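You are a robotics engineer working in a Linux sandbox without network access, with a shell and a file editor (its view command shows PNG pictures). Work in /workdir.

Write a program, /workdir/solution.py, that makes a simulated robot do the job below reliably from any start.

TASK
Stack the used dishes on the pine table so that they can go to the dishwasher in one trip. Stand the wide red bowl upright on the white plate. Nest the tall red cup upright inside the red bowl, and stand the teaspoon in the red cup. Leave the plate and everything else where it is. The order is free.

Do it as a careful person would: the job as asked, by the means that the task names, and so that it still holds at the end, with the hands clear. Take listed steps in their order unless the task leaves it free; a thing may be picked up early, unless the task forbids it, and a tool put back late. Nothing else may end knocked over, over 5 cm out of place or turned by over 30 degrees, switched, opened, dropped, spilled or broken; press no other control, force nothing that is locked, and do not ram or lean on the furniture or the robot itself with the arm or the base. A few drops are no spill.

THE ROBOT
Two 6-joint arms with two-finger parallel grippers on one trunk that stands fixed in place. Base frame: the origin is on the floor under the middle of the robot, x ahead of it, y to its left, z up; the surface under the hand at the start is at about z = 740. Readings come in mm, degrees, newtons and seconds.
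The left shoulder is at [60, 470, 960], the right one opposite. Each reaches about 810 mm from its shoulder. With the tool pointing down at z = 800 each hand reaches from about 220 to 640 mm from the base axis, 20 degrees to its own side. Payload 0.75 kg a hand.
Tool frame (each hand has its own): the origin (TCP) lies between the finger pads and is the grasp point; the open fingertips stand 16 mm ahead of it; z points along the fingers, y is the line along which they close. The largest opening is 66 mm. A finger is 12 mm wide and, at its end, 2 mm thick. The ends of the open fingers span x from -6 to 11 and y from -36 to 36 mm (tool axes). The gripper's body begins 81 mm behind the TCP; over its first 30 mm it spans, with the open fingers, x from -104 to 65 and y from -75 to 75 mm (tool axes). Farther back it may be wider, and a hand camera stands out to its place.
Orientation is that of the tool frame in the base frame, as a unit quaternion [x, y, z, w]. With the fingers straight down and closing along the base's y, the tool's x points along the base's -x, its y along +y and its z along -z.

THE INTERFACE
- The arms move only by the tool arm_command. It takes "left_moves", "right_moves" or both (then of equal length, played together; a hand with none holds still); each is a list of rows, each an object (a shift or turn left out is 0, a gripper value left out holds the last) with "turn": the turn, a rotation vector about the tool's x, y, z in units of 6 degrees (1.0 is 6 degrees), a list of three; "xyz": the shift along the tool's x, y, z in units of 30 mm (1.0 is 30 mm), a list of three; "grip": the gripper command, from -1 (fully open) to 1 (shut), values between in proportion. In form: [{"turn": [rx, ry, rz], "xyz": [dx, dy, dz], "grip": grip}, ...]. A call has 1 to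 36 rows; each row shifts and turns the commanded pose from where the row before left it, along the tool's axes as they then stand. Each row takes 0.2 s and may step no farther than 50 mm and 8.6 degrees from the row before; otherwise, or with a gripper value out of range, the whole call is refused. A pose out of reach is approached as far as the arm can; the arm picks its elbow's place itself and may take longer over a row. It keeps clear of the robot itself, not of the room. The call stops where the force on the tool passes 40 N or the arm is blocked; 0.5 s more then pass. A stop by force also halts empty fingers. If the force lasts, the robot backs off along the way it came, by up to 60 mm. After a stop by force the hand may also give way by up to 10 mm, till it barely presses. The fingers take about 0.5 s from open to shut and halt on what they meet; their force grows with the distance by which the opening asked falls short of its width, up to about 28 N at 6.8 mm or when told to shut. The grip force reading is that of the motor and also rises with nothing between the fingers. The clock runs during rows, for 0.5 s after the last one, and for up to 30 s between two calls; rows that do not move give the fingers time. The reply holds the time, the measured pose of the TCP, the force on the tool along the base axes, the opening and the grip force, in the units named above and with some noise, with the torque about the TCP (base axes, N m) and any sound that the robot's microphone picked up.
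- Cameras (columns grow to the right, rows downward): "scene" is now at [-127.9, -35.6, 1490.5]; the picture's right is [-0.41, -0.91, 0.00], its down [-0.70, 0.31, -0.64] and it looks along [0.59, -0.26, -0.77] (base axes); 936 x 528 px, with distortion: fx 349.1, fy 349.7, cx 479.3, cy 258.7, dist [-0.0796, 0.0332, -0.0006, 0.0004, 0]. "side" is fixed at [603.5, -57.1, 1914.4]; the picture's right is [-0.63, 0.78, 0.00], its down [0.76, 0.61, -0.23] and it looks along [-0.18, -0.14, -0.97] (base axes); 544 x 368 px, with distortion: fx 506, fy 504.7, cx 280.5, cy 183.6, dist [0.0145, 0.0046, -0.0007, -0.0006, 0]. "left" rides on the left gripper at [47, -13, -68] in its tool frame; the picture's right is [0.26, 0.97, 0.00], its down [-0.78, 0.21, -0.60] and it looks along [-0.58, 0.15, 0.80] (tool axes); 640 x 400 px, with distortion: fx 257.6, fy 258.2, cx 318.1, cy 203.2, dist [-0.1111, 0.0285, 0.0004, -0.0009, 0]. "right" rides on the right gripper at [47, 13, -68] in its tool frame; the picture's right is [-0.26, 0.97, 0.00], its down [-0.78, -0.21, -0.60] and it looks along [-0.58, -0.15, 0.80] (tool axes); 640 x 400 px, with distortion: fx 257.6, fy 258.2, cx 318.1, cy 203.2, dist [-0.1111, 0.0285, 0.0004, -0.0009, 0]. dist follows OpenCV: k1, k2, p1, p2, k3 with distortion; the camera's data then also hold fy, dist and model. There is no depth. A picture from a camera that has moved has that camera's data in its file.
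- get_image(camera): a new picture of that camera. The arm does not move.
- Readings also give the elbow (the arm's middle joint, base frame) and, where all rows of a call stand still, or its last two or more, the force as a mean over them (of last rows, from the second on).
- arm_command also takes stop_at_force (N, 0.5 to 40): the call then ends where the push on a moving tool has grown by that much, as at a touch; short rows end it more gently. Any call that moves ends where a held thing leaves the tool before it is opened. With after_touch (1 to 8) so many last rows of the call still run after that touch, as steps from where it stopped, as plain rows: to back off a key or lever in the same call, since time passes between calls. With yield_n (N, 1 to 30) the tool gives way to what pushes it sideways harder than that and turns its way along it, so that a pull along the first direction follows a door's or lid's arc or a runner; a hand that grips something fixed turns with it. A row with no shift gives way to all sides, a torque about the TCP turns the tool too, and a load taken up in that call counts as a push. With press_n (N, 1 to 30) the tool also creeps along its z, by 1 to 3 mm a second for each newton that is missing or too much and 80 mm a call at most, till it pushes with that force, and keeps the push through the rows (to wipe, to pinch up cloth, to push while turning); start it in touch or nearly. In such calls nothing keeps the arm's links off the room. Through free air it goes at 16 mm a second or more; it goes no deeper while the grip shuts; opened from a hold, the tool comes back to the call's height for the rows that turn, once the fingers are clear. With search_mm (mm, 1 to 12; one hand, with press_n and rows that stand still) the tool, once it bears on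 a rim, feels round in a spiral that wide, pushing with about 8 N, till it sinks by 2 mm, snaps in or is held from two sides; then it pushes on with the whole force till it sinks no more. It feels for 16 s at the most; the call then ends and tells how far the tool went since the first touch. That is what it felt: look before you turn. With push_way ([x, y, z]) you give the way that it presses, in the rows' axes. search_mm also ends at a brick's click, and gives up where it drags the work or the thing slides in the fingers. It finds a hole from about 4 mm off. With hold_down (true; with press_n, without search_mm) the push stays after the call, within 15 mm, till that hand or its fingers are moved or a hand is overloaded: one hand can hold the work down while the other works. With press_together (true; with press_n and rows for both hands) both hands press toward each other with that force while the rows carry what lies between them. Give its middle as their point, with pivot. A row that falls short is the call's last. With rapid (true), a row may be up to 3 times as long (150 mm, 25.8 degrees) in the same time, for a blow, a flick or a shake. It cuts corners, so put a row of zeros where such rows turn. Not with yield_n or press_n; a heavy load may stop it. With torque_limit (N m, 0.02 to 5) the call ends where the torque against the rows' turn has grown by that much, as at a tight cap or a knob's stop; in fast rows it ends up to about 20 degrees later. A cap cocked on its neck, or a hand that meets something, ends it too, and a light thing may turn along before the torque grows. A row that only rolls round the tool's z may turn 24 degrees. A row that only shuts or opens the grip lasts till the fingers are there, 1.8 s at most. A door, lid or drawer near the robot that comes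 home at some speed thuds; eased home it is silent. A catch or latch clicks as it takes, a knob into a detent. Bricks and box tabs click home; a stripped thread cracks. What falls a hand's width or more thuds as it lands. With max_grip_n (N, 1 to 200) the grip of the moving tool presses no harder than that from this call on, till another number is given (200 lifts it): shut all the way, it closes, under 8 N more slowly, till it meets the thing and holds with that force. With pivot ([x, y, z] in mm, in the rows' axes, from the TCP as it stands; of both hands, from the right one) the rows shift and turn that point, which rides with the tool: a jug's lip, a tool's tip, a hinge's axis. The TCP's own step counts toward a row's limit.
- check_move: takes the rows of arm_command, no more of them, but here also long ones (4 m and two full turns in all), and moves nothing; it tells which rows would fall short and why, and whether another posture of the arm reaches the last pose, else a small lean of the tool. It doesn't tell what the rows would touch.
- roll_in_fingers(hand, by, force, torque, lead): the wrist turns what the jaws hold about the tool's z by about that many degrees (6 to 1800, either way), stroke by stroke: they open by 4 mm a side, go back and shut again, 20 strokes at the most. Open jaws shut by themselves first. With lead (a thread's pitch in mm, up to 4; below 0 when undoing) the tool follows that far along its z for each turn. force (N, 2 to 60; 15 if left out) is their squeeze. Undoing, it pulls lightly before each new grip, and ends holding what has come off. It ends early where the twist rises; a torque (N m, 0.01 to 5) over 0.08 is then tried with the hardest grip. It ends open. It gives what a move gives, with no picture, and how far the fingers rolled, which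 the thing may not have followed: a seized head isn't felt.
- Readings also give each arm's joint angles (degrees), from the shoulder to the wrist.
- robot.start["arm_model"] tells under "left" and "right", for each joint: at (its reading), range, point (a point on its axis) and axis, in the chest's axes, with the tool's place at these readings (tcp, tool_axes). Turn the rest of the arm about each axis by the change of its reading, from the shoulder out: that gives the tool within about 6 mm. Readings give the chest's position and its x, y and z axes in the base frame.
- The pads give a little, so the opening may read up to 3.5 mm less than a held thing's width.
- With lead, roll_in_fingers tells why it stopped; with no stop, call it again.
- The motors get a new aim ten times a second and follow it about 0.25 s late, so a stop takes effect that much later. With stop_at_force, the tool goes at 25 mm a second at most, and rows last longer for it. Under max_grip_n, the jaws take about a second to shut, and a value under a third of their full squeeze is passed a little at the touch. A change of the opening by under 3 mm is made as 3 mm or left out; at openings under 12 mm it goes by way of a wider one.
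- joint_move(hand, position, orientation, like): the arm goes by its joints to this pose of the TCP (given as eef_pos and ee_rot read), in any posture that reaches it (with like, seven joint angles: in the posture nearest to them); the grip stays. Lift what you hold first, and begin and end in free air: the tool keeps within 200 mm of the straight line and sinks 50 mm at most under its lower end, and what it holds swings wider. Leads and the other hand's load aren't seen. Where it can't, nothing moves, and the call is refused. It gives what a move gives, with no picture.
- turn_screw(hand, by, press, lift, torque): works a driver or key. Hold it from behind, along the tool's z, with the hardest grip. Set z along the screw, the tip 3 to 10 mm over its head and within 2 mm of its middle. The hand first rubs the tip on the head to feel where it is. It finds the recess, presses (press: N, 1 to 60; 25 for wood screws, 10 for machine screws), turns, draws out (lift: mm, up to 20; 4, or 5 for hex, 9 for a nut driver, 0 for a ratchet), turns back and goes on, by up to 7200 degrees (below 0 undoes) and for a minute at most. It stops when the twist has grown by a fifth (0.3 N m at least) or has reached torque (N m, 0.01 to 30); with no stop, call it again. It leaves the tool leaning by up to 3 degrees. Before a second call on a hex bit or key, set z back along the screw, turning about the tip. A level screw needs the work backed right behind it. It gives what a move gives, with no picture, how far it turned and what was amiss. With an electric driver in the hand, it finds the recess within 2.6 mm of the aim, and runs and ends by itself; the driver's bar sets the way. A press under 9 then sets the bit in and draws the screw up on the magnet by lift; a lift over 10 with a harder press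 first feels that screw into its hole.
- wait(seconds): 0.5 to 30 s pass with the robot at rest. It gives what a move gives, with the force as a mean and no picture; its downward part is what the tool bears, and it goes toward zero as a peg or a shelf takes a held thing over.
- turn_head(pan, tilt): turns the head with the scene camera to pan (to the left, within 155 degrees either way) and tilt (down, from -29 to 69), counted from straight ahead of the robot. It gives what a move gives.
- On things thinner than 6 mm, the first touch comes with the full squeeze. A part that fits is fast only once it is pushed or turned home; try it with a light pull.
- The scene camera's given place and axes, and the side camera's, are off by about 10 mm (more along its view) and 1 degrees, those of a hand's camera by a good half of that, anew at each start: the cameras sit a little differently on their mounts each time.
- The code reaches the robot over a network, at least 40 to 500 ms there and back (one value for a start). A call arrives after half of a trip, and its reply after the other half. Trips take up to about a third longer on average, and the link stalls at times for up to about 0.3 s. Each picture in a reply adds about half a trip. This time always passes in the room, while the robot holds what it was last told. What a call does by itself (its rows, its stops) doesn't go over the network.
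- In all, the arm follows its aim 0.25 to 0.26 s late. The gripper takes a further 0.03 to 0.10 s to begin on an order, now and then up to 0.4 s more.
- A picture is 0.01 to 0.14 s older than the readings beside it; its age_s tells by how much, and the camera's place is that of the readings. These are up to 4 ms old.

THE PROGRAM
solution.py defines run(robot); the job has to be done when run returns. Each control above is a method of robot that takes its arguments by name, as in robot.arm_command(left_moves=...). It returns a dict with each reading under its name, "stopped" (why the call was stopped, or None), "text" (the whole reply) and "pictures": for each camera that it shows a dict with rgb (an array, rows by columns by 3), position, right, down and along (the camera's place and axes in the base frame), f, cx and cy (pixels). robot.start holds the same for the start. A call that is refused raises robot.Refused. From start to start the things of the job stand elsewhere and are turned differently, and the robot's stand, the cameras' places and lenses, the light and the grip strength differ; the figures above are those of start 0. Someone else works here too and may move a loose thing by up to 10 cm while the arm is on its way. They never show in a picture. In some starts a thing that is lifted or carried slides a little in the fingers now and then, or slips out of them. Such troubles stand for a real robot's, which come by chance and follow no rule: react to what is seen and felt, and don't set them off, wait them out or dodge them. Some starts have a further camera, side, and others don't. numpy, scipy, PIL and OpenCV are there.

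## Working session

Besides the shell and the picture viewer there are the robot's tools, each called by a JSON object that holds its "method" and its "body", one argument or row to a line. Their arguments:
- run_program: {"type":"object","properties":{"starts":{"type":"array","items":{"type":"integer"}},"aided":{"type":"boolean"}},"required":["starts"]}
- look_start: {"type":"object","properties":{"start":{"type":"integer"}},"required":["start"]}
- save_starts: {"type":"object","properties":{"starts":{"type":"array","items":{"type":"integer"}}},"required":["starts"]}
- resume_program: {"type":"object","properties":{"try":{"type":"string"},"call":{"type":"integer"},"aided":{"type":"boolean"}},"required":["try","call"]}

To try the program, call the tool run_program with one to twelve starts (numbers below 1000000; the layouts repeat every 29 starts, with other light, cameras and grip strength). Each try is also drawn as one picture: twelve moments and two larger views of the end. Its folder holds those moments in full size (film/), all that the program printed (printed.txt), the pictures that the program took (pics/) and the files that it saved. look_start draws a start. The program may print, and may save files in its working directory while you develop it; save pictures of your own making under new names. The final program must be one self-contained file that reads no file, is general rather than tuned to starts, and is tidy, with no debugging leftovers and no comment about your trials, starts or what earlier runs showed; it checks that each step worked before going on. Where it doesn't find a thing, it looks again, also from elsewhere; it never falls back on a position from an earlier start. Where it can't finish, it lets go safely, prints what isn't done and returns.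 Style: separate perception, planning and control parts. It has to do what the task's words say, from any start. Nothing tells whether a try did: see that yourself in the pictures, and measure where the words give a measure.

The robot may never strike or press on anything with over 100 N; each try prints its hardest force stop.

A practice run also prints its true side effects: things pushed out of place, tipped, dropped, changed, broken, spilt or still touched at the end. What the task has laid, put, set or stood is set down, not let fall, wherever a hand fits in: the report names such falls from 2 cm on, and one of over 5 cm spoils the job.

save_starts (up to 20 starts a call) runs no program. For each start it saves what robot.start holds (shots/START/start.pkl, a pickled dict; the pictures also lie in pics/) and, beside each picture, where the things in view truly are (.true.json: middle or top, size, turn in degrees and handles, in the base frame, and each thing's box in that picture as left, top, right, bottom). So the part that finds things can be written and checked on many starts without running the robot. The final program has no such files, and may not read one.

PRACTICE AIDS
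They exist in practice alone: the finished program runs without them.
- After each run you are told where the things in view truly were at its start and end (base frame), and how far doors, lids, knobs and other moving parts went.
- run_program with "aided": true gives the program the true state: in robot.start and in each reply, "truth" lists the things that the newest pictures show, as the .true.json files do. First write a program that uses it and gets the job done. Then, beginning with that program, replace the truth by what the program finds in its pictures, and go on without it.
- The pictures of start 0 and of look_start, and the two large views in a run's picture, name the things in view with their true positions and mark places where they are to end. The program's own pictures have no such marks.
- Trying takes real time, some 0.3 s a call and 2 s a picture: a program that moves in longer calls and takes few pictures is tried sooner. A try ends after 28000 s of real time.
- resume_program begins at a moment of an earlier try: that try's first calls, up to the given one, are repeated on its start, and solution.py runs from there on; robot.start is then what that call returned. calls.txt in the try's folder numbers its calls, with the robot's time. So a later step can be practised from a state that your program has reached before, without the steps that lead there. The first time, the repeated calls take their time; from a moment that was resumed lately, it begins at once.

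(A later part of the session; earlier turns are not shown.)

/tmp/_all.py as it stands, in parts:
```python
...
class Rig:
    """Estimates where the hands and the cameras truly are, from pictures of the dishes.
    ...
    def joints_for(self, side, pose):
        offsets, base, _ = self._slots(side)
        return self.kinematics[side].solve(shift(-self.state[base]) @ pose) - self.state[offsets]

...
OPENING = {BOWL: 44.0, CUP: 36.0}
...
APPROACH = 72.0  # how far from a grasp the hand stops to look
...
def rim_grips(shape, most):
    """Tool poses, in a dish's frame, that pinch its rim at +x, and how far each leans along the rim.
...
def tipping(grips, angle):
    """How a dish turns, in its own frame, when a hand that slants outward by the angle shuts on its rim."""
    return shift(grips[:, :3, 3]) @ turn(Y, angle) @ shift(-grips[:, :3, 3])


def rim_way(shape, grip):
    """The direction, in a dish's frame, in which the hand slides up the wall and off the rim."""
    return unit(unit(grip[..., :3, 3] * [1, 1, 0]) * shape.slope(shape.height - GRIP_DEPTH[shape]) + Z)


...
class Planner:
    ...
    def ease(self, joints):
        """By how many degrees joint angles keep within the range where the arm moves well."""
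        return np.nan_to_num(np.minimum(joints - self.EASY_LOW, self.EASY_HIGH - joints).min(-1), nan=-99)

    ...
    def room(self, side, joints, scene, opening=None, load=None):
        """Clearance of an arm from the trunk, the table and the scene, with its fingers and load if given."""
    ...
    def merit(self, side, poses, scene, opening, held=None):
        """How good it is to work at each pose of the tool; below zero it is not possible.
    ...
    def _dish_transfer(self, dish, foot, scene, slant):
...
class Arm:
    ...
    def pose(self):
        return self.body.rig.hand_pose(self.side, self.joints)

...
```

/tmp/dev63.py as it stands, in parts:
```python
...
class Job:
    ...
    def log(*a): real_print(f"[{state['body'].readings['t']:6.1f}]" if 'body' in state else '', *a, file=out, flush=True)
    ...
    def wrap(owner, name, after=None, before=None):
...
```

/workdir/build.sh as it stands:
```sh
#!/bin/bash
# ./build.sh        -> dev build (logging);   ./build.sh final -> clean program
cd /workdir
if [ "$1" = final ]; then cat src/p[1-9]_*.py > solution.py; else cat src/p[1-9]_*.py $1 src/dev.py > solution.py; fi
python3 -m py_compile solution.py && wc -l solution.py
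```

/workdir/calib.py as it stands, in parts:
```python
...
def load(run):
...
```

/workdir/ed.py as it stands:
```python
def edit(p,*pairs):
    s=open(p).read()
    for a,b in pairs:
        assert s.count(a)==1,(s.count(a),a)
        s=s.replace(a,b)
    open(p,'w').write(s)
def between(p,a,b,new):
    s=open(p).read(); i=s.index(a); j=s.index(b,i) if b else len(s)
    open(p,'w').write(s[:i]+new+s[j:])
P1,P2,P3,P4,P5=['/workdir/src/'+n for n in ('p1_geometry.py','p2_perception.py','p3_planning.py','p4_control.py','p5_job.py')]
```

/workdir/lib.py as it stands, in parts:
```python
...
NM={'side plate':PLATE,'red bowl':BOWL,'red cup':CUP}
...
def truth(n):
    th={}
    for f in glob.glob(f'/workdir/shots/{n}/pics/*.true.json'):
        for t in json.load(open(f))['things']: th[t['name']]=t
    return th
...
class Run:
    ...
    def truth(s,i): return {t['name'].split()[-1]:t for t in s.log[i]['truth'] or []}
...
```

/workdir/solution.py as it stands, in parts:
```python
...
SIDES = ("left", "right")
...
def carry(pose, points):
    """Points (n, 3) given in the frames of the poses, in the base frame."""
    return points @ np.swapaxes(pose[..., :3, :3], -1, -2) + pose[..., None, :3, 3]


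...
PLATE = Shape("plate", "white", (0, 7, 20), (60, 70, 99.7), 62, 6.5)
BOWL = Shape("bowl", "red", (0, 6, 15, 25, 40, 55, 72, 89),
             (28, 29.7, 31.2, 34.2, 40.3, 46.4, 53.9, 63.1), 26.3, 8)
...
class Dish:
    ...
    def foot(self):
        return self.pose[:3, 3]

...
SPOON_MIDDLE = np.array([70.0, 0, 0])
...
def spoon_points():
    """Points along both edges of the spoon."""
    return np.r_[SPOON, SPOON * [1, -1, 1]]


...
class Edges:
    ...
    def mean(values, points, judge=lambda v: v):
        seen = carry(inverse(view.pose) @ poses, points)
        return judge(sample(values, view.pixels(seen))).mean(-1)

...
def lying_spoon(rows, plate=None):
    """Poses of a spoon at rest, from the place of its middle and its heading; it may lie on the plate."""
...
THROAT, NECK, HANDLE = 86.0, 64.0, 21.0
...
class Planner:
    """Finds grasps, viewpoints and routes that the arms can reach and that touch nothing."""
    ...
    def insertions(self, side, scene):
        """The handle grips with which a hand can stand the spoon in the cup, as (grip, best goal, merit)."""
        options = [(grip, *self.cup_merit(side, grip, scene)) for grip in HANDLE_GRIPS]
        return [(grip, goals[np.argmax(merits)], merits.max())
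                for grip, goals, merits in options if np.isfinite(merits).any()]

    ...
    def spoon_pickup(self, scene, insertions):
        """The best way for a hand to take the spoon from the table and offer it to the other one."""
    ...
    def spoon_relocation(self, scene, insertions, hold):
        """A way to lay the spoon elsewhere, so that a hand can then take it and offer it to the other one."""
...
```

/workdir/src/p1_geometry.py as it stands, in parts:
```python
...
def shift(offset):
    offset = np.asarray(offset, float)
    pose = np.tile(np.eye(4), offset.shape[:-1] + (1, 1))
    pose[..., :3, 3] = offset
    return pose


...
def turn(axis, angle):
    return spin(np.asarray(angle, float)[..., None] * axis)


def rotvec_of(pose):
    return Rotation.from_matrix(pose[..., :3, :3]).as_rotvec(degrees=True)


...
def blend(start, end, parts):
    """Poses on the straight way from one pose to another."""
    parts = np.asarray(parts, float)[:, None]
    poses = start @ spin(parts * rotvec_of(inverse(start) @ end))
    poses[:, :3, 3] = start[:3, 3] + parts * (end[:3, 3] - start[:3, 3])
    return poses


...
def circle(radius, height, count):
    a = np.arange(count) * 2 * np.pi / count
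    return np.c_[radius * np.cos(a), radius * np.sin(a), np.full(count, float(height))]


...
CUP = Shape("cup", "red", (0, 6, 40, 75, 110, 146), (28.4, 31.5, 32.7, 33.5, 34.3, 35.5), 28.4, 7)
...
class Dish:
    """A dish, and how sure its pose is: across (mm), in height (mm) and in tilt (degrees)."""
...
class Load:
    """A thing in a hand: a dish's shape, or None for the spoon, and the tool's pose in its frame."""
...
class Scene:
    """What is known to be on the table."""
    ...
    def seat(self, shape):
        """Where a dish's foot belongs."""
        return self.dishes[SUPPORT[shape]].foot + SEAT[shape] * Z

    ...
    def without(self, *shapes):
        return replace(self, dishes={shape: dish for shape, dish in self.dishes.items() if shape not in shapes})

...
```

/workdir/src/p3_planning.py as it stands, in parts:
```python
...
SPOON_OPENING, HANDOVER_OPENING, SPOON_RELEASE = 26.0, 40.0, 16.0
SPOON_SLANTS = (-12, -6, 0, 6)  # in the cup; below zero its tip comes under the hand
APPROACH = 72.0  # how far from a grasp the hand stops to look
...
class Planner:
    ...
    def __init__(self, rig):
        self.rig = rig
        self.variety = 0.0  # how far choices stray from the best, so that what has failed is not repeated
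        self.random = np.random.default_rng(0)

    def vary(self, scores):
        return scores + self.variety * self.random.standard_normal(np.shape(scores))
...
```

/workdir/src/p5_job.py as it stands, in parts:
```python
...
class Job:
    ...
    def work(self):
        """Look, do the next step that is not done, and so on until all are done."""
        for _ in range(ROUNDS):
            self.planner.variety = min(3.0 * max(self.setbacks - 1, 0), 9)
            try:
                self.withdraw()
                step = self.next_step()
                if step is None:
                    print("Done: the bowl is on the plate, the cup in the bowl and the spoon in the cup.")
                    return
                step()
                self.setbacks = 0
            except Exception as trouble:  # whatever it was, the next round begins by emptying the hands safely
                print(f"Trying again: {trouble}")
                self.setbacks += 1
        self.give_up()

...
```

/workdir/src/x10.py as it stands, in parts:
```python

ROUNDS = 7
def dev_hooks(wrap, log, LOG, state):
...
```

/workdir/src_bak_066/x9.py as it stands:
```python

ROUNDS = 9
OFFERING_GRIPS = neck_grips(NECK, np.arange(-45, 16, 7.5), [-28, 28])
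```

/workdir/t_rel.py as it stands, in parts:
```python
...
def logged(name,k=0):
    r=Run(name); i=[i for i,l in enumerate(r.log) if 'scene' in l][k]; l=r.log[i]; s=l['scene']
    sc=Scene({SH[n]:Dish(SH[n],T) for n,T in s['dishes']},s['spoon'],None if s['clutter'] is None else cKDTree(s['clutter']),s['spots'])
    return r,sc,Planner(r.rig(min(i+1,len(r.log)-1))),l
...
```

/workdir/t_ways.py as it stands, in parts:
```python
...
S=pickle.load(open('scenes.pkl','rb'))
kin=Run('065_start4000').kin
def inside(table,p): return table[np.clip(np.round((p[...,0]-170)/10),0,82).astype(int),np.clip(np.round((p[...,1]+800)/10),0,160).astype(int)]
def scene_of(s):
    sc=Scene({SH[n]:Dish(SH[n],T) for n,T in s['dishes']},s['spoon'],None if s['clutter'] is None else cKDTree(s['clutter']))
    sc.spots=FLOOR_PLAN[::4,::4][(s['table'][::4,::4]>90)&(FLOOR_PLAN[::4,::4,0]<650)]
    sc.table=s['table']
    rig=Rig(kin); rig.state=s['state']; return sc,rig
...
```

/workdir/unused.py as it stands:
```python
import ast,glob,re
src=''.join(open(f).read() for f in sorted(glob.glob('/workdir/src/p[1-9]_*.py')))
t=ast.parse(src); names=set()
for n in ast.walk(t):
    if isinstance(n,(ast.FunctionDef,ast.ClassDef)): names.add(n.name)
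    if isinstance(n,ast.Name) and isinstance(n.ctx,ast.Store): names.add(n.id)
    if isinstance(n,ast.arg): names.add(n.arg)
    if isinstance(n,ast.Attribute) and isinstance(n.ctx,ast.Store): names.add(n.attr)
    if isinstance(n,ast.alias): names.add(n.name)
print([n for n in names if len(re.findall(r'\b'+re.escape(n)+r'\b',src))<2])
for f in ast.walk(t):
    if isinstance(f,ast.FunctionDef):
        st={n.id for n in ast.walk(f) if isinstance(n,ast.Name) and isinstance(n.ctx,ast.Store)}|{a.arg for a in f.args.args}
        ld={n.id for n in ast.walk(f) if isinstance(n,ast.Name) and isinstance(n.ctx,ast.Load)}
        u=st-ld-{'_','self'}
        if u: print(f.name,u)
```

```bash
cd /workdir && ./build.sh final && awk 'length>120' solution.py; python3 unused.py; cp -r src src_bak_074; cp solution.py final_074.py; diff final_066.py final_074.py; cat > t_drop.py <<'E'
from t_ways import *
rng=np.random.default_rng(1)
names=list(S)
for n in range(150):
    name=names[n%len(names)]; s=S[name]; sc,rig=scene_of(s); p=Planner(rig)
    a=carry(sc.spoon,SPOON_MIDDLE[None])[0,:2]; b=sc.dishes[PLATE].foot[:2]
    while True:
        c=a+rng.uniform(0,1)*(b-a)+rng.normal(0,70,2); P=lying_spoon(np.r_[c,rng.uniform(0,360)],sc.dishes[PLATE])
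        pts=carry(P,spoon_points())
        if inside(s['table'],pts[8])>10 and pts[:,0].mean()>215 and np.linalg.norm(pts[:,:2]-b,axis=1).min()>BOWL.rim+15: break
    sc.spoon=P; ins={side:p.insertions(side,sc) for side in SIDES}
    kind='direct' if p.spoon_pickup(sc,ins) else 'reloc' if p.spoon_relocation(sc,ins,NECK) else 'NONE'
    print(name,kind,c,round(np.degrees(np.arctan2(P[1,0],P[0,0]))),'from plate',np.linalg.norm(pts[:,:2]-b,axis=1).min().round(),flush=True)
E
OMP_NUM_THREADS=1 OPENBLAS_NUM_THREADS=1 nohup nice -n 19 python3 t_drop.py > t_drop.txt 2>&1 &
```

```text
2277 solution.py
['run', 'numpy']
8c8
< from itertools import product
---
> from itertools import islice, product
846c846
< def find_table(wood, unknown):
---
> def find_table(wood, unknown, dishes):
848,850c848,849
<     bare = cv2.morphologyEx(((wood >= 3) & (wood > 2 * unknown)).astype(np.uint8), cv2.MORPH_OPEN, np.ones((5, 5)))
<     outlines, _ = cv2.findContours(bare, cv2.RETR_EXTERNAL, cv2.CHAIN_APPROX_SIMPLE)
<     if not outlines:
---
>     top = (wood >= 3) & (wood > 2 * unknown)
>     if not top.any():
852c851,855
<     table = cv2.fillConvexPoly(0 * bare, cv2.convexHull(max(outlines, key=cv2.contourArea)), 1)
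---
>     for dish in dishes:  # what a dish hides joins the wood on either side of it
>         top |= np.linalg.norm((FLOOR_PLAN - dish.foot)[..., :2], axis=-1) < dish.shape.rim + 20
>     top = cv2.morphologyEx(top.astype(np.uint8), cv2.MORPH_OPEN, np.ones((5, 5)))
>     outlines, _ = cv2.findContours(top, cv2.RETR_EXTERNAL, cv2.CHAIN_APPROX_SIMPLE)
>     table = cv2.fillConvexPoly(0 * top, cv2.convexHull(max(outlines, key=cv2.contourArea)), 1)
970c973
<     on_table = cv2.resize(cv2.dilate(table, np.ones((5, 5))), None, fx=2.5, fy=2.5) > 0
---
>     on_table = cv2.resize(cv2.dilate(table, np.ones((9, 9))), None, fx=2.5, fy=2.5) > 0
1103c1106,1107
< NECK, HANDLE = 64.0, 21.0
---
> # The throat, next to its bowl, stays off the table even where the handle hangs over the edge.
> THROAT, NECK, HANDLE = 86.0, 64.0, 21.0
1105c1109
< FETCHING_GRIPS = np.concatenate([neck_grips(NECK + off, span(45, 7.5), span(32, 8)) for off in (0, -16, -32, 16)])
---
> FETCHING_GRIPS = np.concatenate([neck_grips(hold, span(45, 7.5), span(32, 8)) for hold in (32, 48, NECK, 80, THROAT)])
1488,1489c1492,1493
<     def picks(self, side, scene, grips):
<         """The few best of the grips with which a hand can take the lying spoon, as (merit, grip)."""
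---
>     def picks(self, side, scene, grips, hold, count):
>         """The best of the grips with which a hand can take the lying spoon near a hold, as (merit, grip)."""
1494c1498
<                  - 0.4 * np.abs(carry(grips, PINCH[None])[:, 0, 0] - NECK))
---
>                  - 0.4 * np.abs(carry(grips, PINCH[None])[:, 0, 0] - hold))
1496c1500
<         return [(scores[k], grips[k]) for k in np.argsort(-scores)[:4] if merits[k] > 0]
---
>         return [(scores[k], grips[k]) for k in np.argsort(-scores)[:count] if merits[k] > 0]
1502c1506
<             for merit, grip in self.picks(side, scene, OFFERING_GRIPS) if insertions[other_side(side)] else []:
---
>             for merit, grip in self.picks(side, scene, OFFERING_GRIPS, NECK, 4 if insertions[other_side(side)] else 0):
1508c1512
<     def spoon_relocation(self, scene, insertions):
---
>     def spoon_relocation(self, scene, insertions, hold):
1521,1522c1525,1527
<             for merit, grip in self.picks(side, scene, FETCHING_GRIPS):
<                 merits = self.table_merit(side, goals @ grip, scene)
---
>             picks = ((merit, grip, self.table_merit(side, goals @ grip, scene))
>                      for merit, grip in self.picks(side, scene, FETCHING_GRIPS, hold, 30))
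>             for merit, grip, merits in islice((pick for pick in picks if (pick[2] > 0).any()), 4):
1766a1772
>         self.misses = 0  # grips in a row that have not caught the lying spoon
1984c1990
<         self.table = find_table(*self.table_votes)
---
>         self.table = find_table(*self.table_votes, dishes)
2146,2147c2152,2154
<         direct = None if self.scene.unseated() else self.planner.spoon_pickup(self.scene, insertions)
<         plan = direct or self.planner.spoon_relocation(self.scene, insertions)
---
>         by_throat = self.planner.spoon_relocation(self.scene, insertions, THROAT) if self.misses % 2 else None
>         direct = None if by_throat or self.scene.unseated() else self.planner.spoon_pickup(self.scene, insertions)
>         plan = by_throat or direct or self.planner.spoon_relocation(self.scene, insertions, NECK)
2182a2190
>         self.misses += 1
2184c2192
<         self.doubted.clear()
---
>         self.misses, self.doubted = 0, []
```

{"method": "run_program", "body": {
  "starts": [5012,5013,5014,5015,5016,5017,5018,5019,5020,5021,5022,5023]
}}

```text
start 5012: the program ran to its end; ended at 215 s after 178 calls; force stops 0; side effects: none; picture: runs/074_start5012/film.png
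truly, at the start (base frame, mm): red bowl middle [573.0, -15.0, 785.0], turned -145.0 degrees; side plate middle [330.0, -209.0, 750.0], turned 14.0 degrees; red cup middle [531.0, -254.0, 813.0], turned -170.0 degrees; teaspoon middle [349.0, 47.0, 747.0], turned -88.0 degrees
truly, at the end (base frame, mm): red bowl middle [332.0, -209.0, 791.0], turned -103.0 degrees; side plate middle [330.0, -209.0, 750.0], turned 14.0 degrees; red cup middle [333.0, -210.0, 840.0], turned -172.0 degrees; teaspoon middle [339.0, -221.0, 839.0], turned 122.0 degrees
Done: the bowl is on the plate, the cup in the bowl and the spoon in the cup.

start 5013: the program ran to its end; ended at 280 s after 204 calls; force stops 0; side effects: none; picture: runs/074_start5013/film.png
truly, at the start (base frame, mm): red bowl middle [539.0, 102.0, 785.0], turned -172.0 degrees; side plate middle [312.0, -131.0, 750.0], turned -91.0 degrees; red cup middle [491.0, -141.0, 813.0], turned -30.0 degrees; teaspoon middle [322.0, 79.0, 747.0], turned 89.0 degrees
truly, at the end (base frame, mm): red bowl middle [316.0, -140.0, 791.0], turned -174.0 degrees; side plate middle [312.0, -131.0, 750.0], turned -91.0 degrees; red cup middle [316.0, -140.0, 840.0], turned -20.0 degrees; teaspoon middle [319.0, -154.0, 839.0], turned 114.0 degrees
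Trying again: the left arm stopped: stopped in row 5 (left hand): the held thing left the tool; the commanded pose is now the measured one
Done: the bowl is on the plate, the cup in the bowl and the spoon in the cup.

start 5014: the program ran to its end; ended at 177 s after 95 calls; force stops 0; side effects: none; picture: runs/074_start5014/film.png
truly, at the start (base frame, mm): red bowl middle [694.0, -168.0, 785.0], turned -7.0 degrees; side plate middle [429.0, -20.0, 750.0], turned -145.0 degrees; red cup middle [558.0, -289.0, 813.0], turned -6.0 degrees; teaspoon middle [670.0, 214.0, 747.0], turned 95.0 degrees
truly, at the end (base frame, mm): red bowl middle [783.0, -162.0, 785.0], turned -9.0 degrees; side plate middle [429.0, -20.0, 750.0], turned -145.0 degrees; red cup middle [558.0, -289.0, 813.0], turned -6.0 degrees; teaspoon middle [670.0, 214.0, 747.0], turned 95.0 degrees
Trying again: the bowl has moved
Trying again: no hand can take the bowl
Trying again: no hand can take the bowl
Trying again: no hand can take the bowl
Trying again: no hand can take the bowl
Trying again: no hand can take the bowl
Trying again: no hand can take the bowl
Trying again: no hand can take the bowl
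Trying again: no hand can take the bowl
Trying again: no hand can take the bowl
Trying again: no hand can take the bowl
Trying again: no hand can take the bowl
Trying again: no hand can take the bowl
Trying again: no hand can take the bowl
Trying again: no hand can take the bowl
Trying again: no hand can take the bowl
Trying again: no hand can take the bowl
Trying again: no hand can take the bowl
Trying again: no hand can take the bowl
Trying again: no hand can take the bowl
Not done: standing the bowl on the plate; nesting the cup upright in the bowl; standing the spoon in the cup.

start 5015: the program ran to its end; ended at 241 s after 193 calls; force stops 0; side effects: none; picture: runs/074_start5015/film.png
truly, at the start (base frame, mm): red bowl middle [593.0, -115.0, 785.0], turned -1.0 degrees; side plate middle [309.0, -184.0, 750.0], turned -90.0 degrees; red cup middle [442.0, -392.0, 813.0], turned 66.0 degrees; teaspoon middle [353.0, 57.0, 747.0], turned 59.0 degrees
truly, at the end (base frame, mm): red bowl middle [313.0, -182.0, 791.0], turned 43.0 degrees; side plate middle [309.0, -184.0, 750.0], turned -90.0 degrees; red cup middle [313.0, -182.0, 839.0], turned 76.0 degrees; teaspoon middle [302.0, -184.0, 839.0], turned -11.0 degrees
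Trying again: the bowl has moved
Done: the bowl is on the plate, the cup in the bowl and the spoon in the cup.

start 5016: the program ran to its end; ended at 346 s after 249 calls; force stops 0; side effects: none; picture: runs/074_start5016/film.png
truly, at the start (base frame, mm): red bowl middle [617.0, 172.0, 785.0], turned -137.0 degrees; side plate middle [312.0, 38.0, 750.0], turned 88.0 degrees; red cup middle [541.0, -93.0, 813.0], turned -37.0 degrees; teaspoon middle [272.0, 359.0, 747.0], turned -88.0 degrees; sponge middle [655.0, 360.0, 756.0]
truly, at the end (base frame, mm): red bowl middle [313.0, 35.0, 791.0], turned 128.0 degrees; side plate middle [312.0, 38.0, 750.0], turned 88.0 degrees; red cup middle [311.0, 34.0, 839.0], turned -32.0 degrees; teaspoon middle [302.0, 34.0, 838.0], turned 30.0 degrees
Trying again: the bowl has moved
Trying again: the left arm stopped: stopped in row 5 (left hand): the held thing left the tool; the commanded pose is now the measured one
Trying again: the left arm stopped: stopped in row 3 (left hand): the held thing left the tool; the commanded pose is now the measured one
Done: the bowl is on the plate, the cup in the bowl and the spoon in the cup.

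start 5017: the program ran to its end; ended at 244 s after 171 calls; force stops 0; side effects: none; picture: runs/074_start5017/film.png
truly, at the start (base frame, mm): red bowl middle [544.0, -100.0, 785.0], turned -105.0 degrees; side plate middle [333.0, -312.0, 750.0], turned -75.0 degrees; red cup middle [590.0, -322.0, 813.0], turned -136.0 degrees; teaspoon middle [269.0, -46.0, 747.0], turned -169.0 degrees; sponge middle [655.0, 310.0, 756.0]
truly, at the end (base frame, mm): red bowl middle [333.0, -311.0, 791.0], turned -64.0 degrees; side plate middle [333.0, -312.0, 750.0], turned -75.0 degrees; red cup middle [333.0, -312.0, 839.0], turned -135.0 degrees; teaspoon middle [340.0, -307.0, 838.0], turned -126.0 degrees
Done: the bowl is on the plate, the cup in the bowl and the spoon in the cup.

start 5018: the program ran to its end; ended at 357 s after 234 calls; force stops 0; side effects: none; picture: runs/074_start5018/film.png
truly, at the start (base frame, mm): red bowl middle [632.0, 217.0, 785.0], turned -43.0 degrees; side plate middle [328.0, 75.0, 750.0], turned 107.0 degrees; red cup middle [478.0, -157.0, 813.0], turned -155.0 degrees; teaspoon middle [297.0, 295.0, 747.0], turned 36.0 degrees
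truly, at the end (base frame, mm): red bowl middle [332.0, 77.0, 791.0], turned -81.0 degrees; side plate middle [328.0, 75.0, 750.0], turned 107.0 degrees; red cup middle [331.0, 75.0, 839.0], turned -164.0 degrees; teaspoon middle [338.0, 64.0, 838.0], turned 98.0 degrees
Done: the bowl is on the plate, the cup in the bowl and the spoon in the cup.

start 5019: the program ran to its end; ended at 213 s after 179 calls; force stops 0; side effects: none; picture: runs/074_start5019/film.png
truly, at the start (base frame, mm): red bowl middle [587.0, -100.0, 785.0], turned -85.0 degrees; side plate middle [320.0, -115.0, 750.0], turned 180.0 degrees; red cup middle [499.0, -239.0, 813.0], turned 36.0 degrees; teaspoon middle [277.0, 72.0, 747.0], turned 88.0 degrees
truly, at the end (base frame, mm): red bowl middle [319.0, -116.0, 791.0], turned -134.0 degrees; side plate middle [320.0, -115.0, 750.0], turned 180.0 degrees; red cup middle [317.0, -118.0, 839.0], turned 39.0 degrees; teaspoon middle [313.0, -131.0, 838.0], turned 56.0 degrees
Done: the bowl is on the plate, the cup in the bowl and the spoon in the cup.

start 5020: the program ran to its end; ended at 233 s after 185 calls; force stops 0; side effects: none; picture: runs/074_start5020/film.png
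truly, at the start (base frame, mm): red bowl middle [587.0, 52.0, 785.0], turned 122.0 degrees; side plate middle [287.0, 4.0, 750.0], turned -162.0 degrees; red cup middle [497.0, -200.0, 813.0], turned 109.0 degrees; teaspoon middle [319.0, 227.0, 747.0], turned -10.0 degrees
truly, at the end (base frame, mm): red bowl middle [289.0, 0.0, 791.0], turned 78.0 degrees; side plate middle [287.0, 4.0, 750.0], turned -162.0 degrees; red cup middle [289.0, 0.0, 839.0], turned 110.0 degrees; teaspoon middle [277.0, 5.0, 839.0], turned 22.0 degrees
Done: the bowl is on the plate, the cup in the bowl and the spoon in the cup.

start 5021: the program ran to its end; ended at 249 s after 186 calls; force stops 0; side effects: none; picture: runs/074_start5021/film.png
truly, at the start (base frame, mm): red bowl middle [489.0, 107.0, 785.0], turned 139.0 degrees; side plate middle [331.0, -159.0, 750.0], turned 99.0 degrees; red cup middle [629.0, -206.0, 813.0], turned 81.0 degrees; teaspoon middle [325.0, 164.0, 747.0], turned 133.0 degrees
truly, at the end (base frame, mm): red bowl middle [331.0, -157.0, 791.0], turned 145.0 degrees; side plate middle [331.0, -159.0, 750.0], turned 99.0 degrees; red cup middle [330.0, -158.0, 840.0], turned 85.0 degrees; teaspoon middle [325.0, -172.0, 839.0], turned 31.0 degrees
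Trying again: the bowl is not in sight
Done: the bowl is on the plate, the cup in the bowl and the spoon in the cup.

start 5022: the program ran to its end; ended at 253 s after 169 calls; force stops 0; side effects: none; picture: runs/074_start5022/film.png
truly, at the start (base frame, mm): red bowl middle [531.0, -80.0, 785.0], turned 25.0 degrees; side plate middle [317.0, -145.0, 750.0], turned -86.0 degrees; red cup middle [481.0, -330.0, 813.0], turned -36.0 degrees; teaspoon middle [484.0, 187.0, 747.0], turned 12.0 degrees
truly, at the end (base frame, mm): red bowl middle [317.0, -143.0, 791.0], turned 47.0 degrees; side plate middle [317.0, -145.0, 750.0], turned -86.0 degrees; red cup middle [317.0, -144.0, 840.0], turned -31.0 degrees; teaspoon middle [326.0, -154.0, 839.0], turned 132.0 degrees
Done: the bowl is on the plate, the cup in the bowl and the spoon in the cup.

start 5023: the program ran to its end; ended at 319 s after 221 calls; force stops 0; side effects: none; picture: runs/074_start5023/film.png
truly, at the start (base frame, mm): red bowl middle [540.0, 51.0, 785.0], turned -143.0 degrees; side plate middle [288.0, -202.0, 750.0], turned 105.0 degrees; red cup middle [485.0, -192.0, 813.0], turned -59.0 degrees; teaspoon middle [276.0, 181.0, 747.0], turned -159.0 degrees
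truly, at the end (base frame, mm): red bowl middle [290.0, -202.0, 791.0], turned -123.0 degrees; side plate middle [288.0, -202.0, 750.0], turned 105.0 degrees; red cup middle [290.0, -202.0, 840.0], turned -56.0 degrees; teaspoon middle [299.0, -212.0, 839.0], turned 134.0 degrees
Trying again: the bowl has moved
Done: the bowl is on the plate, the cup in the bowl and the spoon in the cup.
```

View /workdir/runs/074_start5014/film.png

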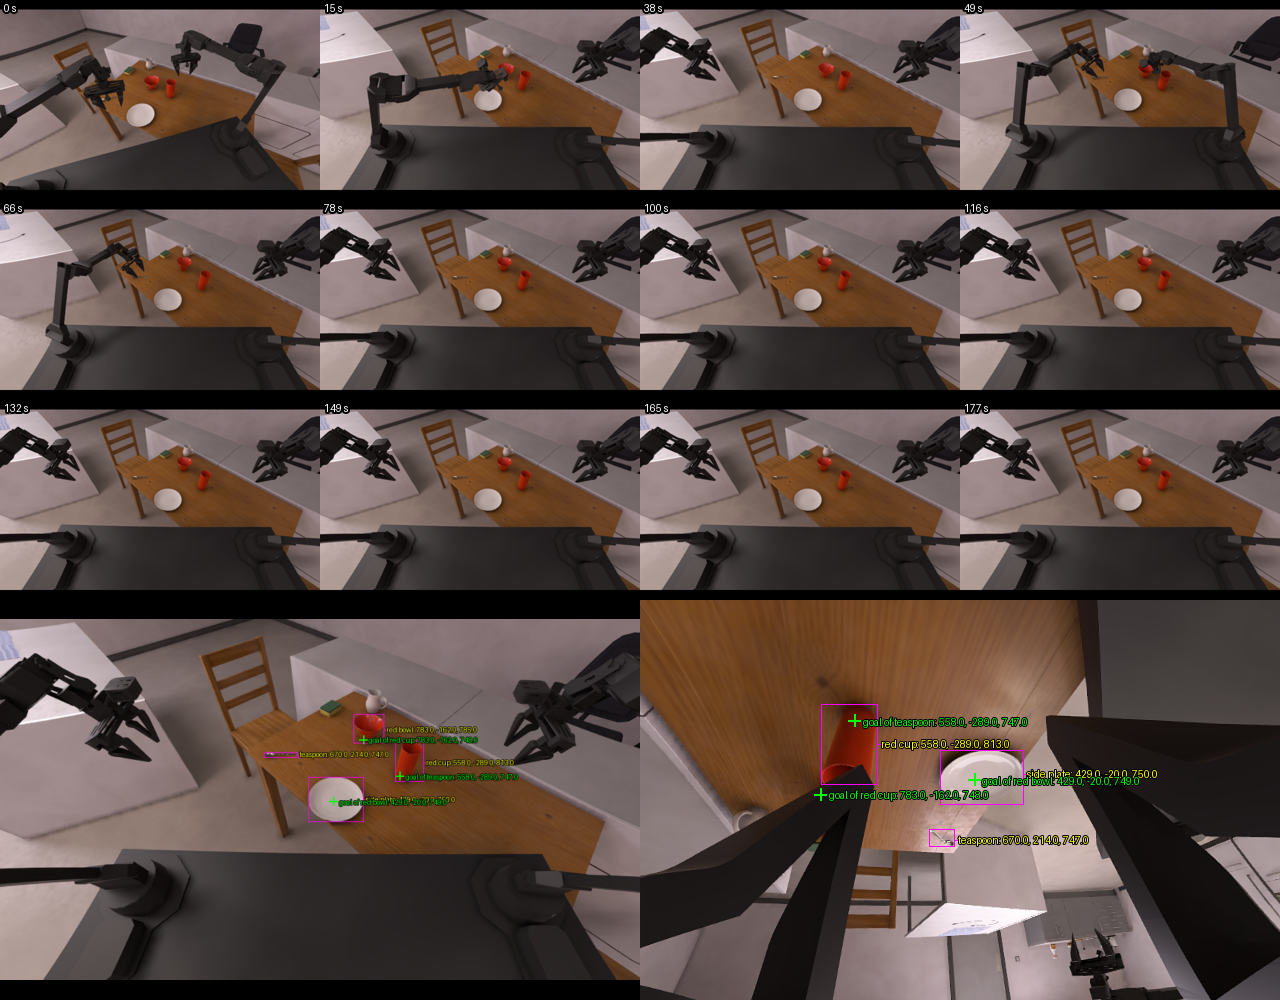

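```bash
cd /workdir; cut -d' ' -f2 t_drop.txt | sort | uniq -c; grep NONE t_drop.txt; cat > t_far.py <<'E'
from t_ways import *
rig=Rig(kin); p=Planner(rig); k=kin['right']
print(k.upper,k.fore,k.hand,k.crank,k.low,k.high,k.shoulder)
dish=Dish(BOWL,shift([783,-162,740.]))
sc=Scene({BOWL:dish,PLATE:Dish(PLATE,shift([429,-20,740.])),CUP:Dish(CUP,shift([558,-289,740.]))})
for slant in (0,10,18,26,32,38,44,50):
    grips,leans=rim_grips(BOWL,15); tip=tipping(grips,slant); st=shift(APPROACH*rim_way(BOWL,grips))@grips
    starts=dish.pose@turn(Z,np.arange(0,360,5.0))
    a=starts[:,None]@tip@grips; b=starts[:,None]@tip@st
    ea,eb=p.ease(rig.joints_for('right',a)),p.ease(rig.joints_for('right',b))
    ma,mb=p.merit('right',a,sc,44,BOWL),p.merit('right',b,sc,44,BOWL)
    wr=np.linalg.norm(a[...,:3,3]-k.hand*a[...,:3,2]-k.shoulder,axis=-1)
    print(slant,'wrist',wr.min().round(),'ease',ea.max().round(1),np.minimum(ea,eb).max().round(1),'merit',ma.max().round(1),np.minimum(ma,mb).max().round(1),'depth',(BOWL.height-grips[:,2,3]).round(0))
E
python3 t_far.py
```

```text
      3 NONE
    124 direct
     23 reloc
044_start175 NONE [226.1  89. ] -122 from plate 90.0
044_start171 NONE [666.7  80.3] 42 from plate 189.0
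050_start179 NONE [ 225.  -139.8] -74 from plate 78.0
305.8856976061483 300.02543225533395 199.81146113273883 11.226170446228203 [-175. -104.    2. -175. -105. -175.] [175.  70. 178. 175. 126. 175.] [  60.2 -469.8  959.9]
0 wrist 631.0 ease -99.0 -99.0 merit -99.0 -99.0 depth [15. 16. 17. 15. 16. 17.]
10 wrist 604.0 ease -16.3 -16.3 merit -16.3 -16.3 depth [15. 16. 17. 15. 16. 17.]
18 wrist 585.0 ease -1.4 -1.4 merit -1.4 -1.5 depth [15. 16. 17. 15. 16. 17.]
26 wrist 570.0 ease 1.6 0.9 merit 0.5 0.5 depth [15. 16. 17. 15. 16. 17.]
32 wrist 561.0 ease 1.3 1.3 merit -0.0 -0.0 depth [15. 16. 17. 15. 16. 17.]
38 wrist 553.0 ease 1.5 1.5 merit -0.2 -0.2 depth [15. 16. 17. 15. 16. 17.]
44 wrist 549.0 ease 0.9 0.6 merit -0.2 -1.0 depth [15. 16. 17. 15. 16. 17.]
50 wrist 547.0 ease -1.0 -1.2 merit -1.0 -1.3 depth [15. 16. 17. 15. 16. 17.]
```

```bash
cd /workdir && grep -n "EASY\|\.ease(" src/*.py | cut -c1-170; cat > t_far2.py <<'E'
from t_ways import *
import sys
rig=Rig(kin); p=Planner(rig)
lay={}
for d in os.listdir('shots'):
    t=truth(d)
    if all(n in t for n in NM) and 'teaspoon' in t: lay[int(d)%29]=t
print(len(lay))
def best(shape,foot,slants):
    out=-99
    for slant in slants:
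        grips,leans=rim_grips(shape,15 if slant else 45); tip=tipping(grips,slant); st=shift(APPROACH*rim_way(shape,grips))@grips
        starts=shift(foot)@turn(Z,np.arange(0,360,15.0)); sc=Scene({shape:Dish(shape,shift(foot))})
        for side in SIDES:
            out=max(out,np.minimum(*[p.merit(side,starts[:,None]@tip@g,sc,OPENING[shape],shape) for g in (grips,st)]).max())
        if out>3: break
    return out
easy=(Planner.EASY_LOW.copy(),Planner.EASY_HIGH.copy())
for name,shape in (('red bowl',BOWL),('red cup',CUP)):
  for lo,hi in ((36,64),(26,68),(22,69)):
    p.EASY_LOW=easy[0].copy(); p.EASY_HIGH=easy[1].copy(); p.EASY_LOW[2]=lo; p.EASY_HIGH[1]=hi
    bad={}
    for k,t in sorted(lay.items()):
        for a in range(-90,91,20):
            for rr in (70,100):
                f=np.r_[np.array(t[name]['centre'][:2])+rr*np.array([np.cos(np.radians(a)),np.sin(np.radians(a))]),740]
                if f[0]>600 and best(shape,f,(0,10,18,26))<1.0: bad[k]=bad.get(k,0)+1
    print(name,lo,hi,sum(bad.values()),'of',len(lay)*36,bad,flush=True)
print({k:np.round(t['red bowl']['centre'][:2]).tolist() for k,t in sorted(lay.items())})
E
time python3 t_far2.py
```

```text
src/p3_planning.py:127:    EASY_LOW, EASY_HIGH = np.array([-170, -98, 36, -168, 10, -168]), np.array([170, 64, 150, 168, 120, 168])
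src/p3_planning.py:139:        return np.nan_to_num(np.minimum(joints - self.EASY_LOW, self.EASY_HIGH - joints).min(-1), nan=-99)
src/p3_planning.py:170:        merit = np.minimum(self.ease(joints), 25)
src/p3_planning.py:186:        ease = self.ease(joints)
src/p3_planning.py:235:        joints = joints[self.ease(joints) > 10]
src/p3_planning.py:339:        above = self.ease(self.rig.joints_for(side, shift(lift * Z) @ ends @ grip))
src/p3_planning.py:400:        comfort = np.minimum(self.ease(joints).min(1), 22)
src/x1.py:8:        j = j[job.planner.ease(j) > 5]; j = j[job.planner.room(side, j, job.scene, 66) > 25]
src/x4.py:7:                q = rng.uniform(P.EASY_LOW, P.EASY_HIGH); q[0] = rng.uniform(-60, 130)
29
red bowl 36 64 10 of 1044 {12: 3, 23: 3, 26: 4}
red bowl 26 68 6 of 1044 {23: 3, 26: 3}
red bowl 22 69 3 of 1044 {23: 2, 26: 1}
red cup 36 64 2 of 1044 {4: 2}
red cup 26 68 0 of 1044 {}
red cup 22 69 0 of 1044 {}
{0: [544.0, -100.0], 1: [632.0, 217.0], 2: [587.0, -100.0], 3: [587.0, 52.0], 4: [489.0, 107.0], 5: [531.0, -80.0], 6: [540.0, 51.0], 7: [589.0, -18.0], 8: [613.0, 156.0], 9: [572.0, -128.0], 10: [586.0, -80.0], 11: [593.0, 54.0], 12: [650.0, -112.0], 13: [663.0, -194.0], 14: [651.0, 154.0], 15: [620.0, -105.0], 16: [566.0, 231.0], 17: [548.0, 65.0], 18: [580.0, -147.0], 19: [582.0, 22.0], 20: [571.0, 42.0], 21: [511.0, 194.0], 22: [618.0, -104.0], 23: [682.0, 143.0], 24: [573.0, -15.0], 25: [539.0, 102.0], 26: [694.0, -168.0], 27: [593.0, -115.0], 28: [617.0, 172.0]}
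real	0m14.668s
user	0m14.733s
sys	0m0.068s
```

```bash
cd /workdir && sed -i 's/for lo,hi in ((36,64),(26,68),(22,69)):/for lo,hi in ((36,64),(36,68.5),(30,68.5),(26,68.5)):/; s/(0,10,18,26))<1.0/(0,10,18,26,34,42))<1.0/' t_far2.py && python3 t_far2.py | head -9; grep -n "slant" src/p3_planning.py | head -20; grep -l "tipping\|slant" runs/*/out.txt | head -3
```

```text
29
red bowl 36 64 8 of 1044 {12: 2, 23: 3, 26: 3}
red bowl 36 68.5 2 of 1044 {23: 1, 26: 1}
red bowl 30 68.5 2 of 1044 {23: 1, 26: 1}
red bowl 26 68.5 2 of 1044 {23: 1, 26: 1}
red cup 36 64 0 of 1044 {}
red cup 36 68.5 0 of 1044 {}
red cup 30 68.5 0 of 1044 {}
red cup 26 68.5 0 of 1044 {}
28:    """How a dish turns, in its own frame, when a hand that slants outward by the angle shuts on its rim."""
75:def spoon_in_cup(grip, slant):
82:    poses = shift(np.c_[offset, 0 * fall, CUP.floor_height + fall]) @ turn(Y, 90 + slant) @ inverse(at_tip)
87:    best = np.argmax(np.where(np.abs(offset) < 9 + abs(slant), np.minimum(room, 4) * 20 + 0.3 * room - fall, -np.inf))
284:        A dish that is too far for a grip in line with its wall is taken with the hand at a slant.
286:        plans = (self._dish_transfer(dish, foot, scene, slant) for slant in (0, 10, 18, 26))
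289:    def _dish_transfer(self, dish, foot, scene, slant):
291:        grips, leans = rim_grips(shape, 15 if slant else 45 if dish.tilt < 40 else 60)
292:        depths, tippings = shape.height - grips[:, 2, 3], tipping(grips, slant)
316:                return Transfer(side, spun @ grips[g], spun @ standoffs[g], ends[b] @ back, score - slant,
369:        insides, falls = map(np.array, zip(*(spoon_in_cup(grip, slant) for slant in SPOON_SLANTS)))Exception ignored on flushing sys.stdout:
BrokenPipeError: [Errno 32] Broken pipe
```

```bash
cd /workdir && python3 - <<'E'
from ed import *
edit(P3,
('''    EASY_LOW, EASY_HIGH = np.array([-170, -98, 36, -168, 10, -168]), np.array([170, 64, 150, 168, 120, 168])
''','''    EASY_LOW, EASY_HIGH = np.array([-170, -98, 36, -168, 10, -168]), np.array([170, 64, 150, 168, 120, 168])
    STRETCH = np.array([0, 4, 0, 0, 0, 0])  # how much farther the shoulder can lean
'''),
('''        self.variety = 0.0  # how far choices stray from the best, so that what has failed is not repeated
        self.random = np.random.default_rng(0)

''','''        self.variety, self.high = 0.0, self.EASY_HIGH
        self.random = np.random.default_rng(0)

    def adapt(self, setbacks):
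        """After repeated failures, let choices stray from the best and let the arms stretch farther."""
        self.variety = np.clip(3.0 * (setbacks - 1), 0, 9)
        self.high = self.EASY_HIGH + self.STRETCH * (setbacks > 1)

'''),
("self.EASY_HIGH - joints)","self.high - joints)"),
("for slant in (0, 10, 18, 26))","for slant in DISH_SLANTS)"),
('''SPOON_SLANTS = (-12''','''DISH_SLANTS = (0, 10, 18, 26, 34, 42)  # of the hand, outward from the wall that it takes
SPOON_SLANTS = (-12'''))
edit(P5,("self.planner.variety = min(3.0 * max(self.setbacks - 1, 0), 9)","self.planner.adapt(self.setbacks)"))
E
cp src/x9.py src/x11.py; cat >> src/x11.py <<'E'
    def taking(job, shape, plan): log('   PLAN', plan.side, 'slant', np.linalg.norm(rotvec_of(plan.tipping)).round(), 'slack', round(plan.slack, 1), job.rig.joints_for(plan.side, job.scene.dishes[shape].pose @ plan.tipping @ plan.grip))
    wrap(Job, 'take_dish', before=taking)
E
./build.sh src/x11.py
```

```text
2372 solution.py
```

{"method": "run_program", "body": {
  "starts": [5014]
}}

```text
start 5014: the program ran to its end; ended at 315 s after 183 calls; force stops 0; side effects: none; picture: runs/075_start5014/film.png
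truly, at the start (base frame, mm): red bowl middle [694.0, -168.0, 785.0], turned -7.0 degrees; side plate middle [429.0, -20.0, 750.0], turned -145.0 degrees; red cup middle [558.0, -289.0, 813.0], turned -6.0 degrees; teaspoon middle [670.0, 214.0, 747.0], turned 95.0 degrees
truly, at the end (base frame, mm): red bowl middle [434.0, -14.0, 791.0], turned -3.0 degrees; side plate middle [429.0, -20.0, 750.0], turned -145.0 degrees; red cup middle [435.0, -14.0, 840.0], turned -14.0 degrees; teaspoon middle [443.0, -25.0, 839.0], turned 94.0 degrees
Done: the bowl is on the plate, the cup in the bowl and the spoon in the cup.
```

```bash
cd /workdir && sed -n 22,42p runs/074_start5014/calls.txt; grep PLAN runs/075_start5014/out.txt; sed -i 's/ROUNDS = 7/ROUNDS = 5/' solution.py
```

```text
22 49.1 s get_image
23 49.8 s get_image
24 51.4 s arm_command
25 52.6 s arm_command
26 53.7 s arm_command
27 55.0 s arm_command
28 57.5 s arm_command
29 58.6 s arm_command
30 59.8 s arm_command
31 60.2 s get_image
32 60.9 s get_image
33 66.2 s arm_command
34 68.4 s arm_command
35 71.6 s arm_command
36 72.0 s get_image
37 72.7 s get_image
38 73.3 s get_image
39 78.0 s get_image
40 78.7 s get_image
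41 79.3 s get_image
42 83.8 s get_image
[  43.7]    PLAN right slant 0.0 slack 9.6 [ 28.3  54.4  54.6  -8.5  44.3 -74.1]
[ 115.4]    PLAN right slant 0.0 slack 16.2 [14.9 31.3 83.4 16.5 61.2 95. ]
```

{"method": "resume_program", "body": {
  "try": "runs/074_start5014",
  "call": 36
}}

```text
start 5014: the program ran to its end; ended at 142 s after 33 calls; force stops 0; side effects: none; picture: runs/076_start5014/film.png
truly, at the start (base frame, mm): red bowl middle [694.0, -168.0, 785.0], turned -7.0 degrees; side plate middle [429.0, -20.0, 750.0], turned -145.0 degrees; red cup middle [558.0, -289.0, 813.0], turned -6.0 degrees; teaspoon middle [670.0, 214.0, 747.0], turned 95.0 degrees
truly, at the end (base frame, mm): red bowl middle [783.0, -162.0, 785.0], turned -9.0 degrees; side plate middle [429.0, -20.0, 750.0], turned -145.0 degrees; red cup middle [558.0, -289.0, 813.0], turned -6.0 degrees; teaspoon middle [670.0, 214.0, 747.0], turned 95.0 degrees
Trying again: no hand can take the bowl
Trying again: no hand can take the bowl
Trying again: no hand can take the bowl
Trying again: no hand can take the bowl
Trying again: no hand can take the bowl
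Not done: standing the bowl on the plate; nesting the cup upright in the bowl; standing the spoon in the cup.
```

```bash
cd /workdir && cat > t_far3.py <<'E'
from t_rel import *
r,scene,p,l=logged('076_start5014',3); p.adapt(2); p.variety=0; rig=p.rig
dish=scene.dishes[BOWL]; print(dish.foot, len(scene.clutter.data))
bare=replace(scene,clutter=None)
for slant in DISH_SLANTS:
    grips,leans=rim_grips(BOWL,15); tip=tipping(grips,slant); st=shift(APPROACH*rim_way(BOWL,grips))@grips
    starts=dish.pose@turn(Z,np.arange(0,360,15.0))
    a=starts[:,None]@tip@grips; b=starts[:,None]@tip@st
    ea,eb=p.ease(rig.joints_for('right',a)),p.ease(rig.joints_for('right',b))
    m=[np.minimum(p.merit('right',a,s,44,BOWL),p.merit('right',b,s,44,BOWL)) for s in (scene,bare)]
    print(slant,'ease',ea.max().round(1),np.minimum(ea,eb).max().round(1),'merit',m[0].max().round(1),m[1].max().round(1),[p._dish_transfer(dish,scene.seat(BOWL),s,slant) is not None for s in (scene,bare)])
    if m[0].max()>0:
        i,g=np.unravel_index(np.argmax(m[0]),m[0].shape); load=Load('right',BOWL,grips[g])
        poses=blend(starts[i]@tip[g],shift(scene.seat(BOWL))@turn(Z,15.*i),np.linspace(0,1,31))@load.grip
        J=rig.joints_for('right',shift(np.arange(0,141,20.)[:,None,None]*Z)@poses)
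        print(p.room('right',J,scene.without(BOWL),0,load)[:,:8].round().T, p.ease(J)[:,0].round())
im=cv2.resize(np.dstack([0*l['table'],(l['table']>0)*70,np.clip(l['votes'][0]*12,0,160)]).astype(np.uint8),None,fx=7,fy=7,interpolation=cv2.INTER_NEAREST)
px=lambda p:(int((p[1]+800)/10*7+3),int((p[0]-170)/10*7+3))
for q in scene.clutter.data: cv2.circle(im,px(q),2,(255,int((q[2]-740)*2),0),-1)
for d in scene.dishes.values(): cv2.circle(im,px(d.foot),int(d.shape.rim*.7),(255,255,255),1)
cv2.imwrite('v/a.png',im)
E
python3 t_far3.py
```

```text
[ 792.6 -162.   740. ] 1422
0 ease -99.0 -99.0 merit -99.0 -99.0 [False, False]
10 ease -99.0 -99.0 merit -99.0 -99.0 [False, False]
18 ease -10.2 -10.2 merit -10.5 -10.5 [False, False]
26 ease 0.4 0.4 merit -0.2 -0.2 [False, False]
34 ease 1.9 1.9 merit -1.0 -1.0 [False, False]
42 ease 1.5 1.5 merit -0.0 -0.0 [False, False]
```

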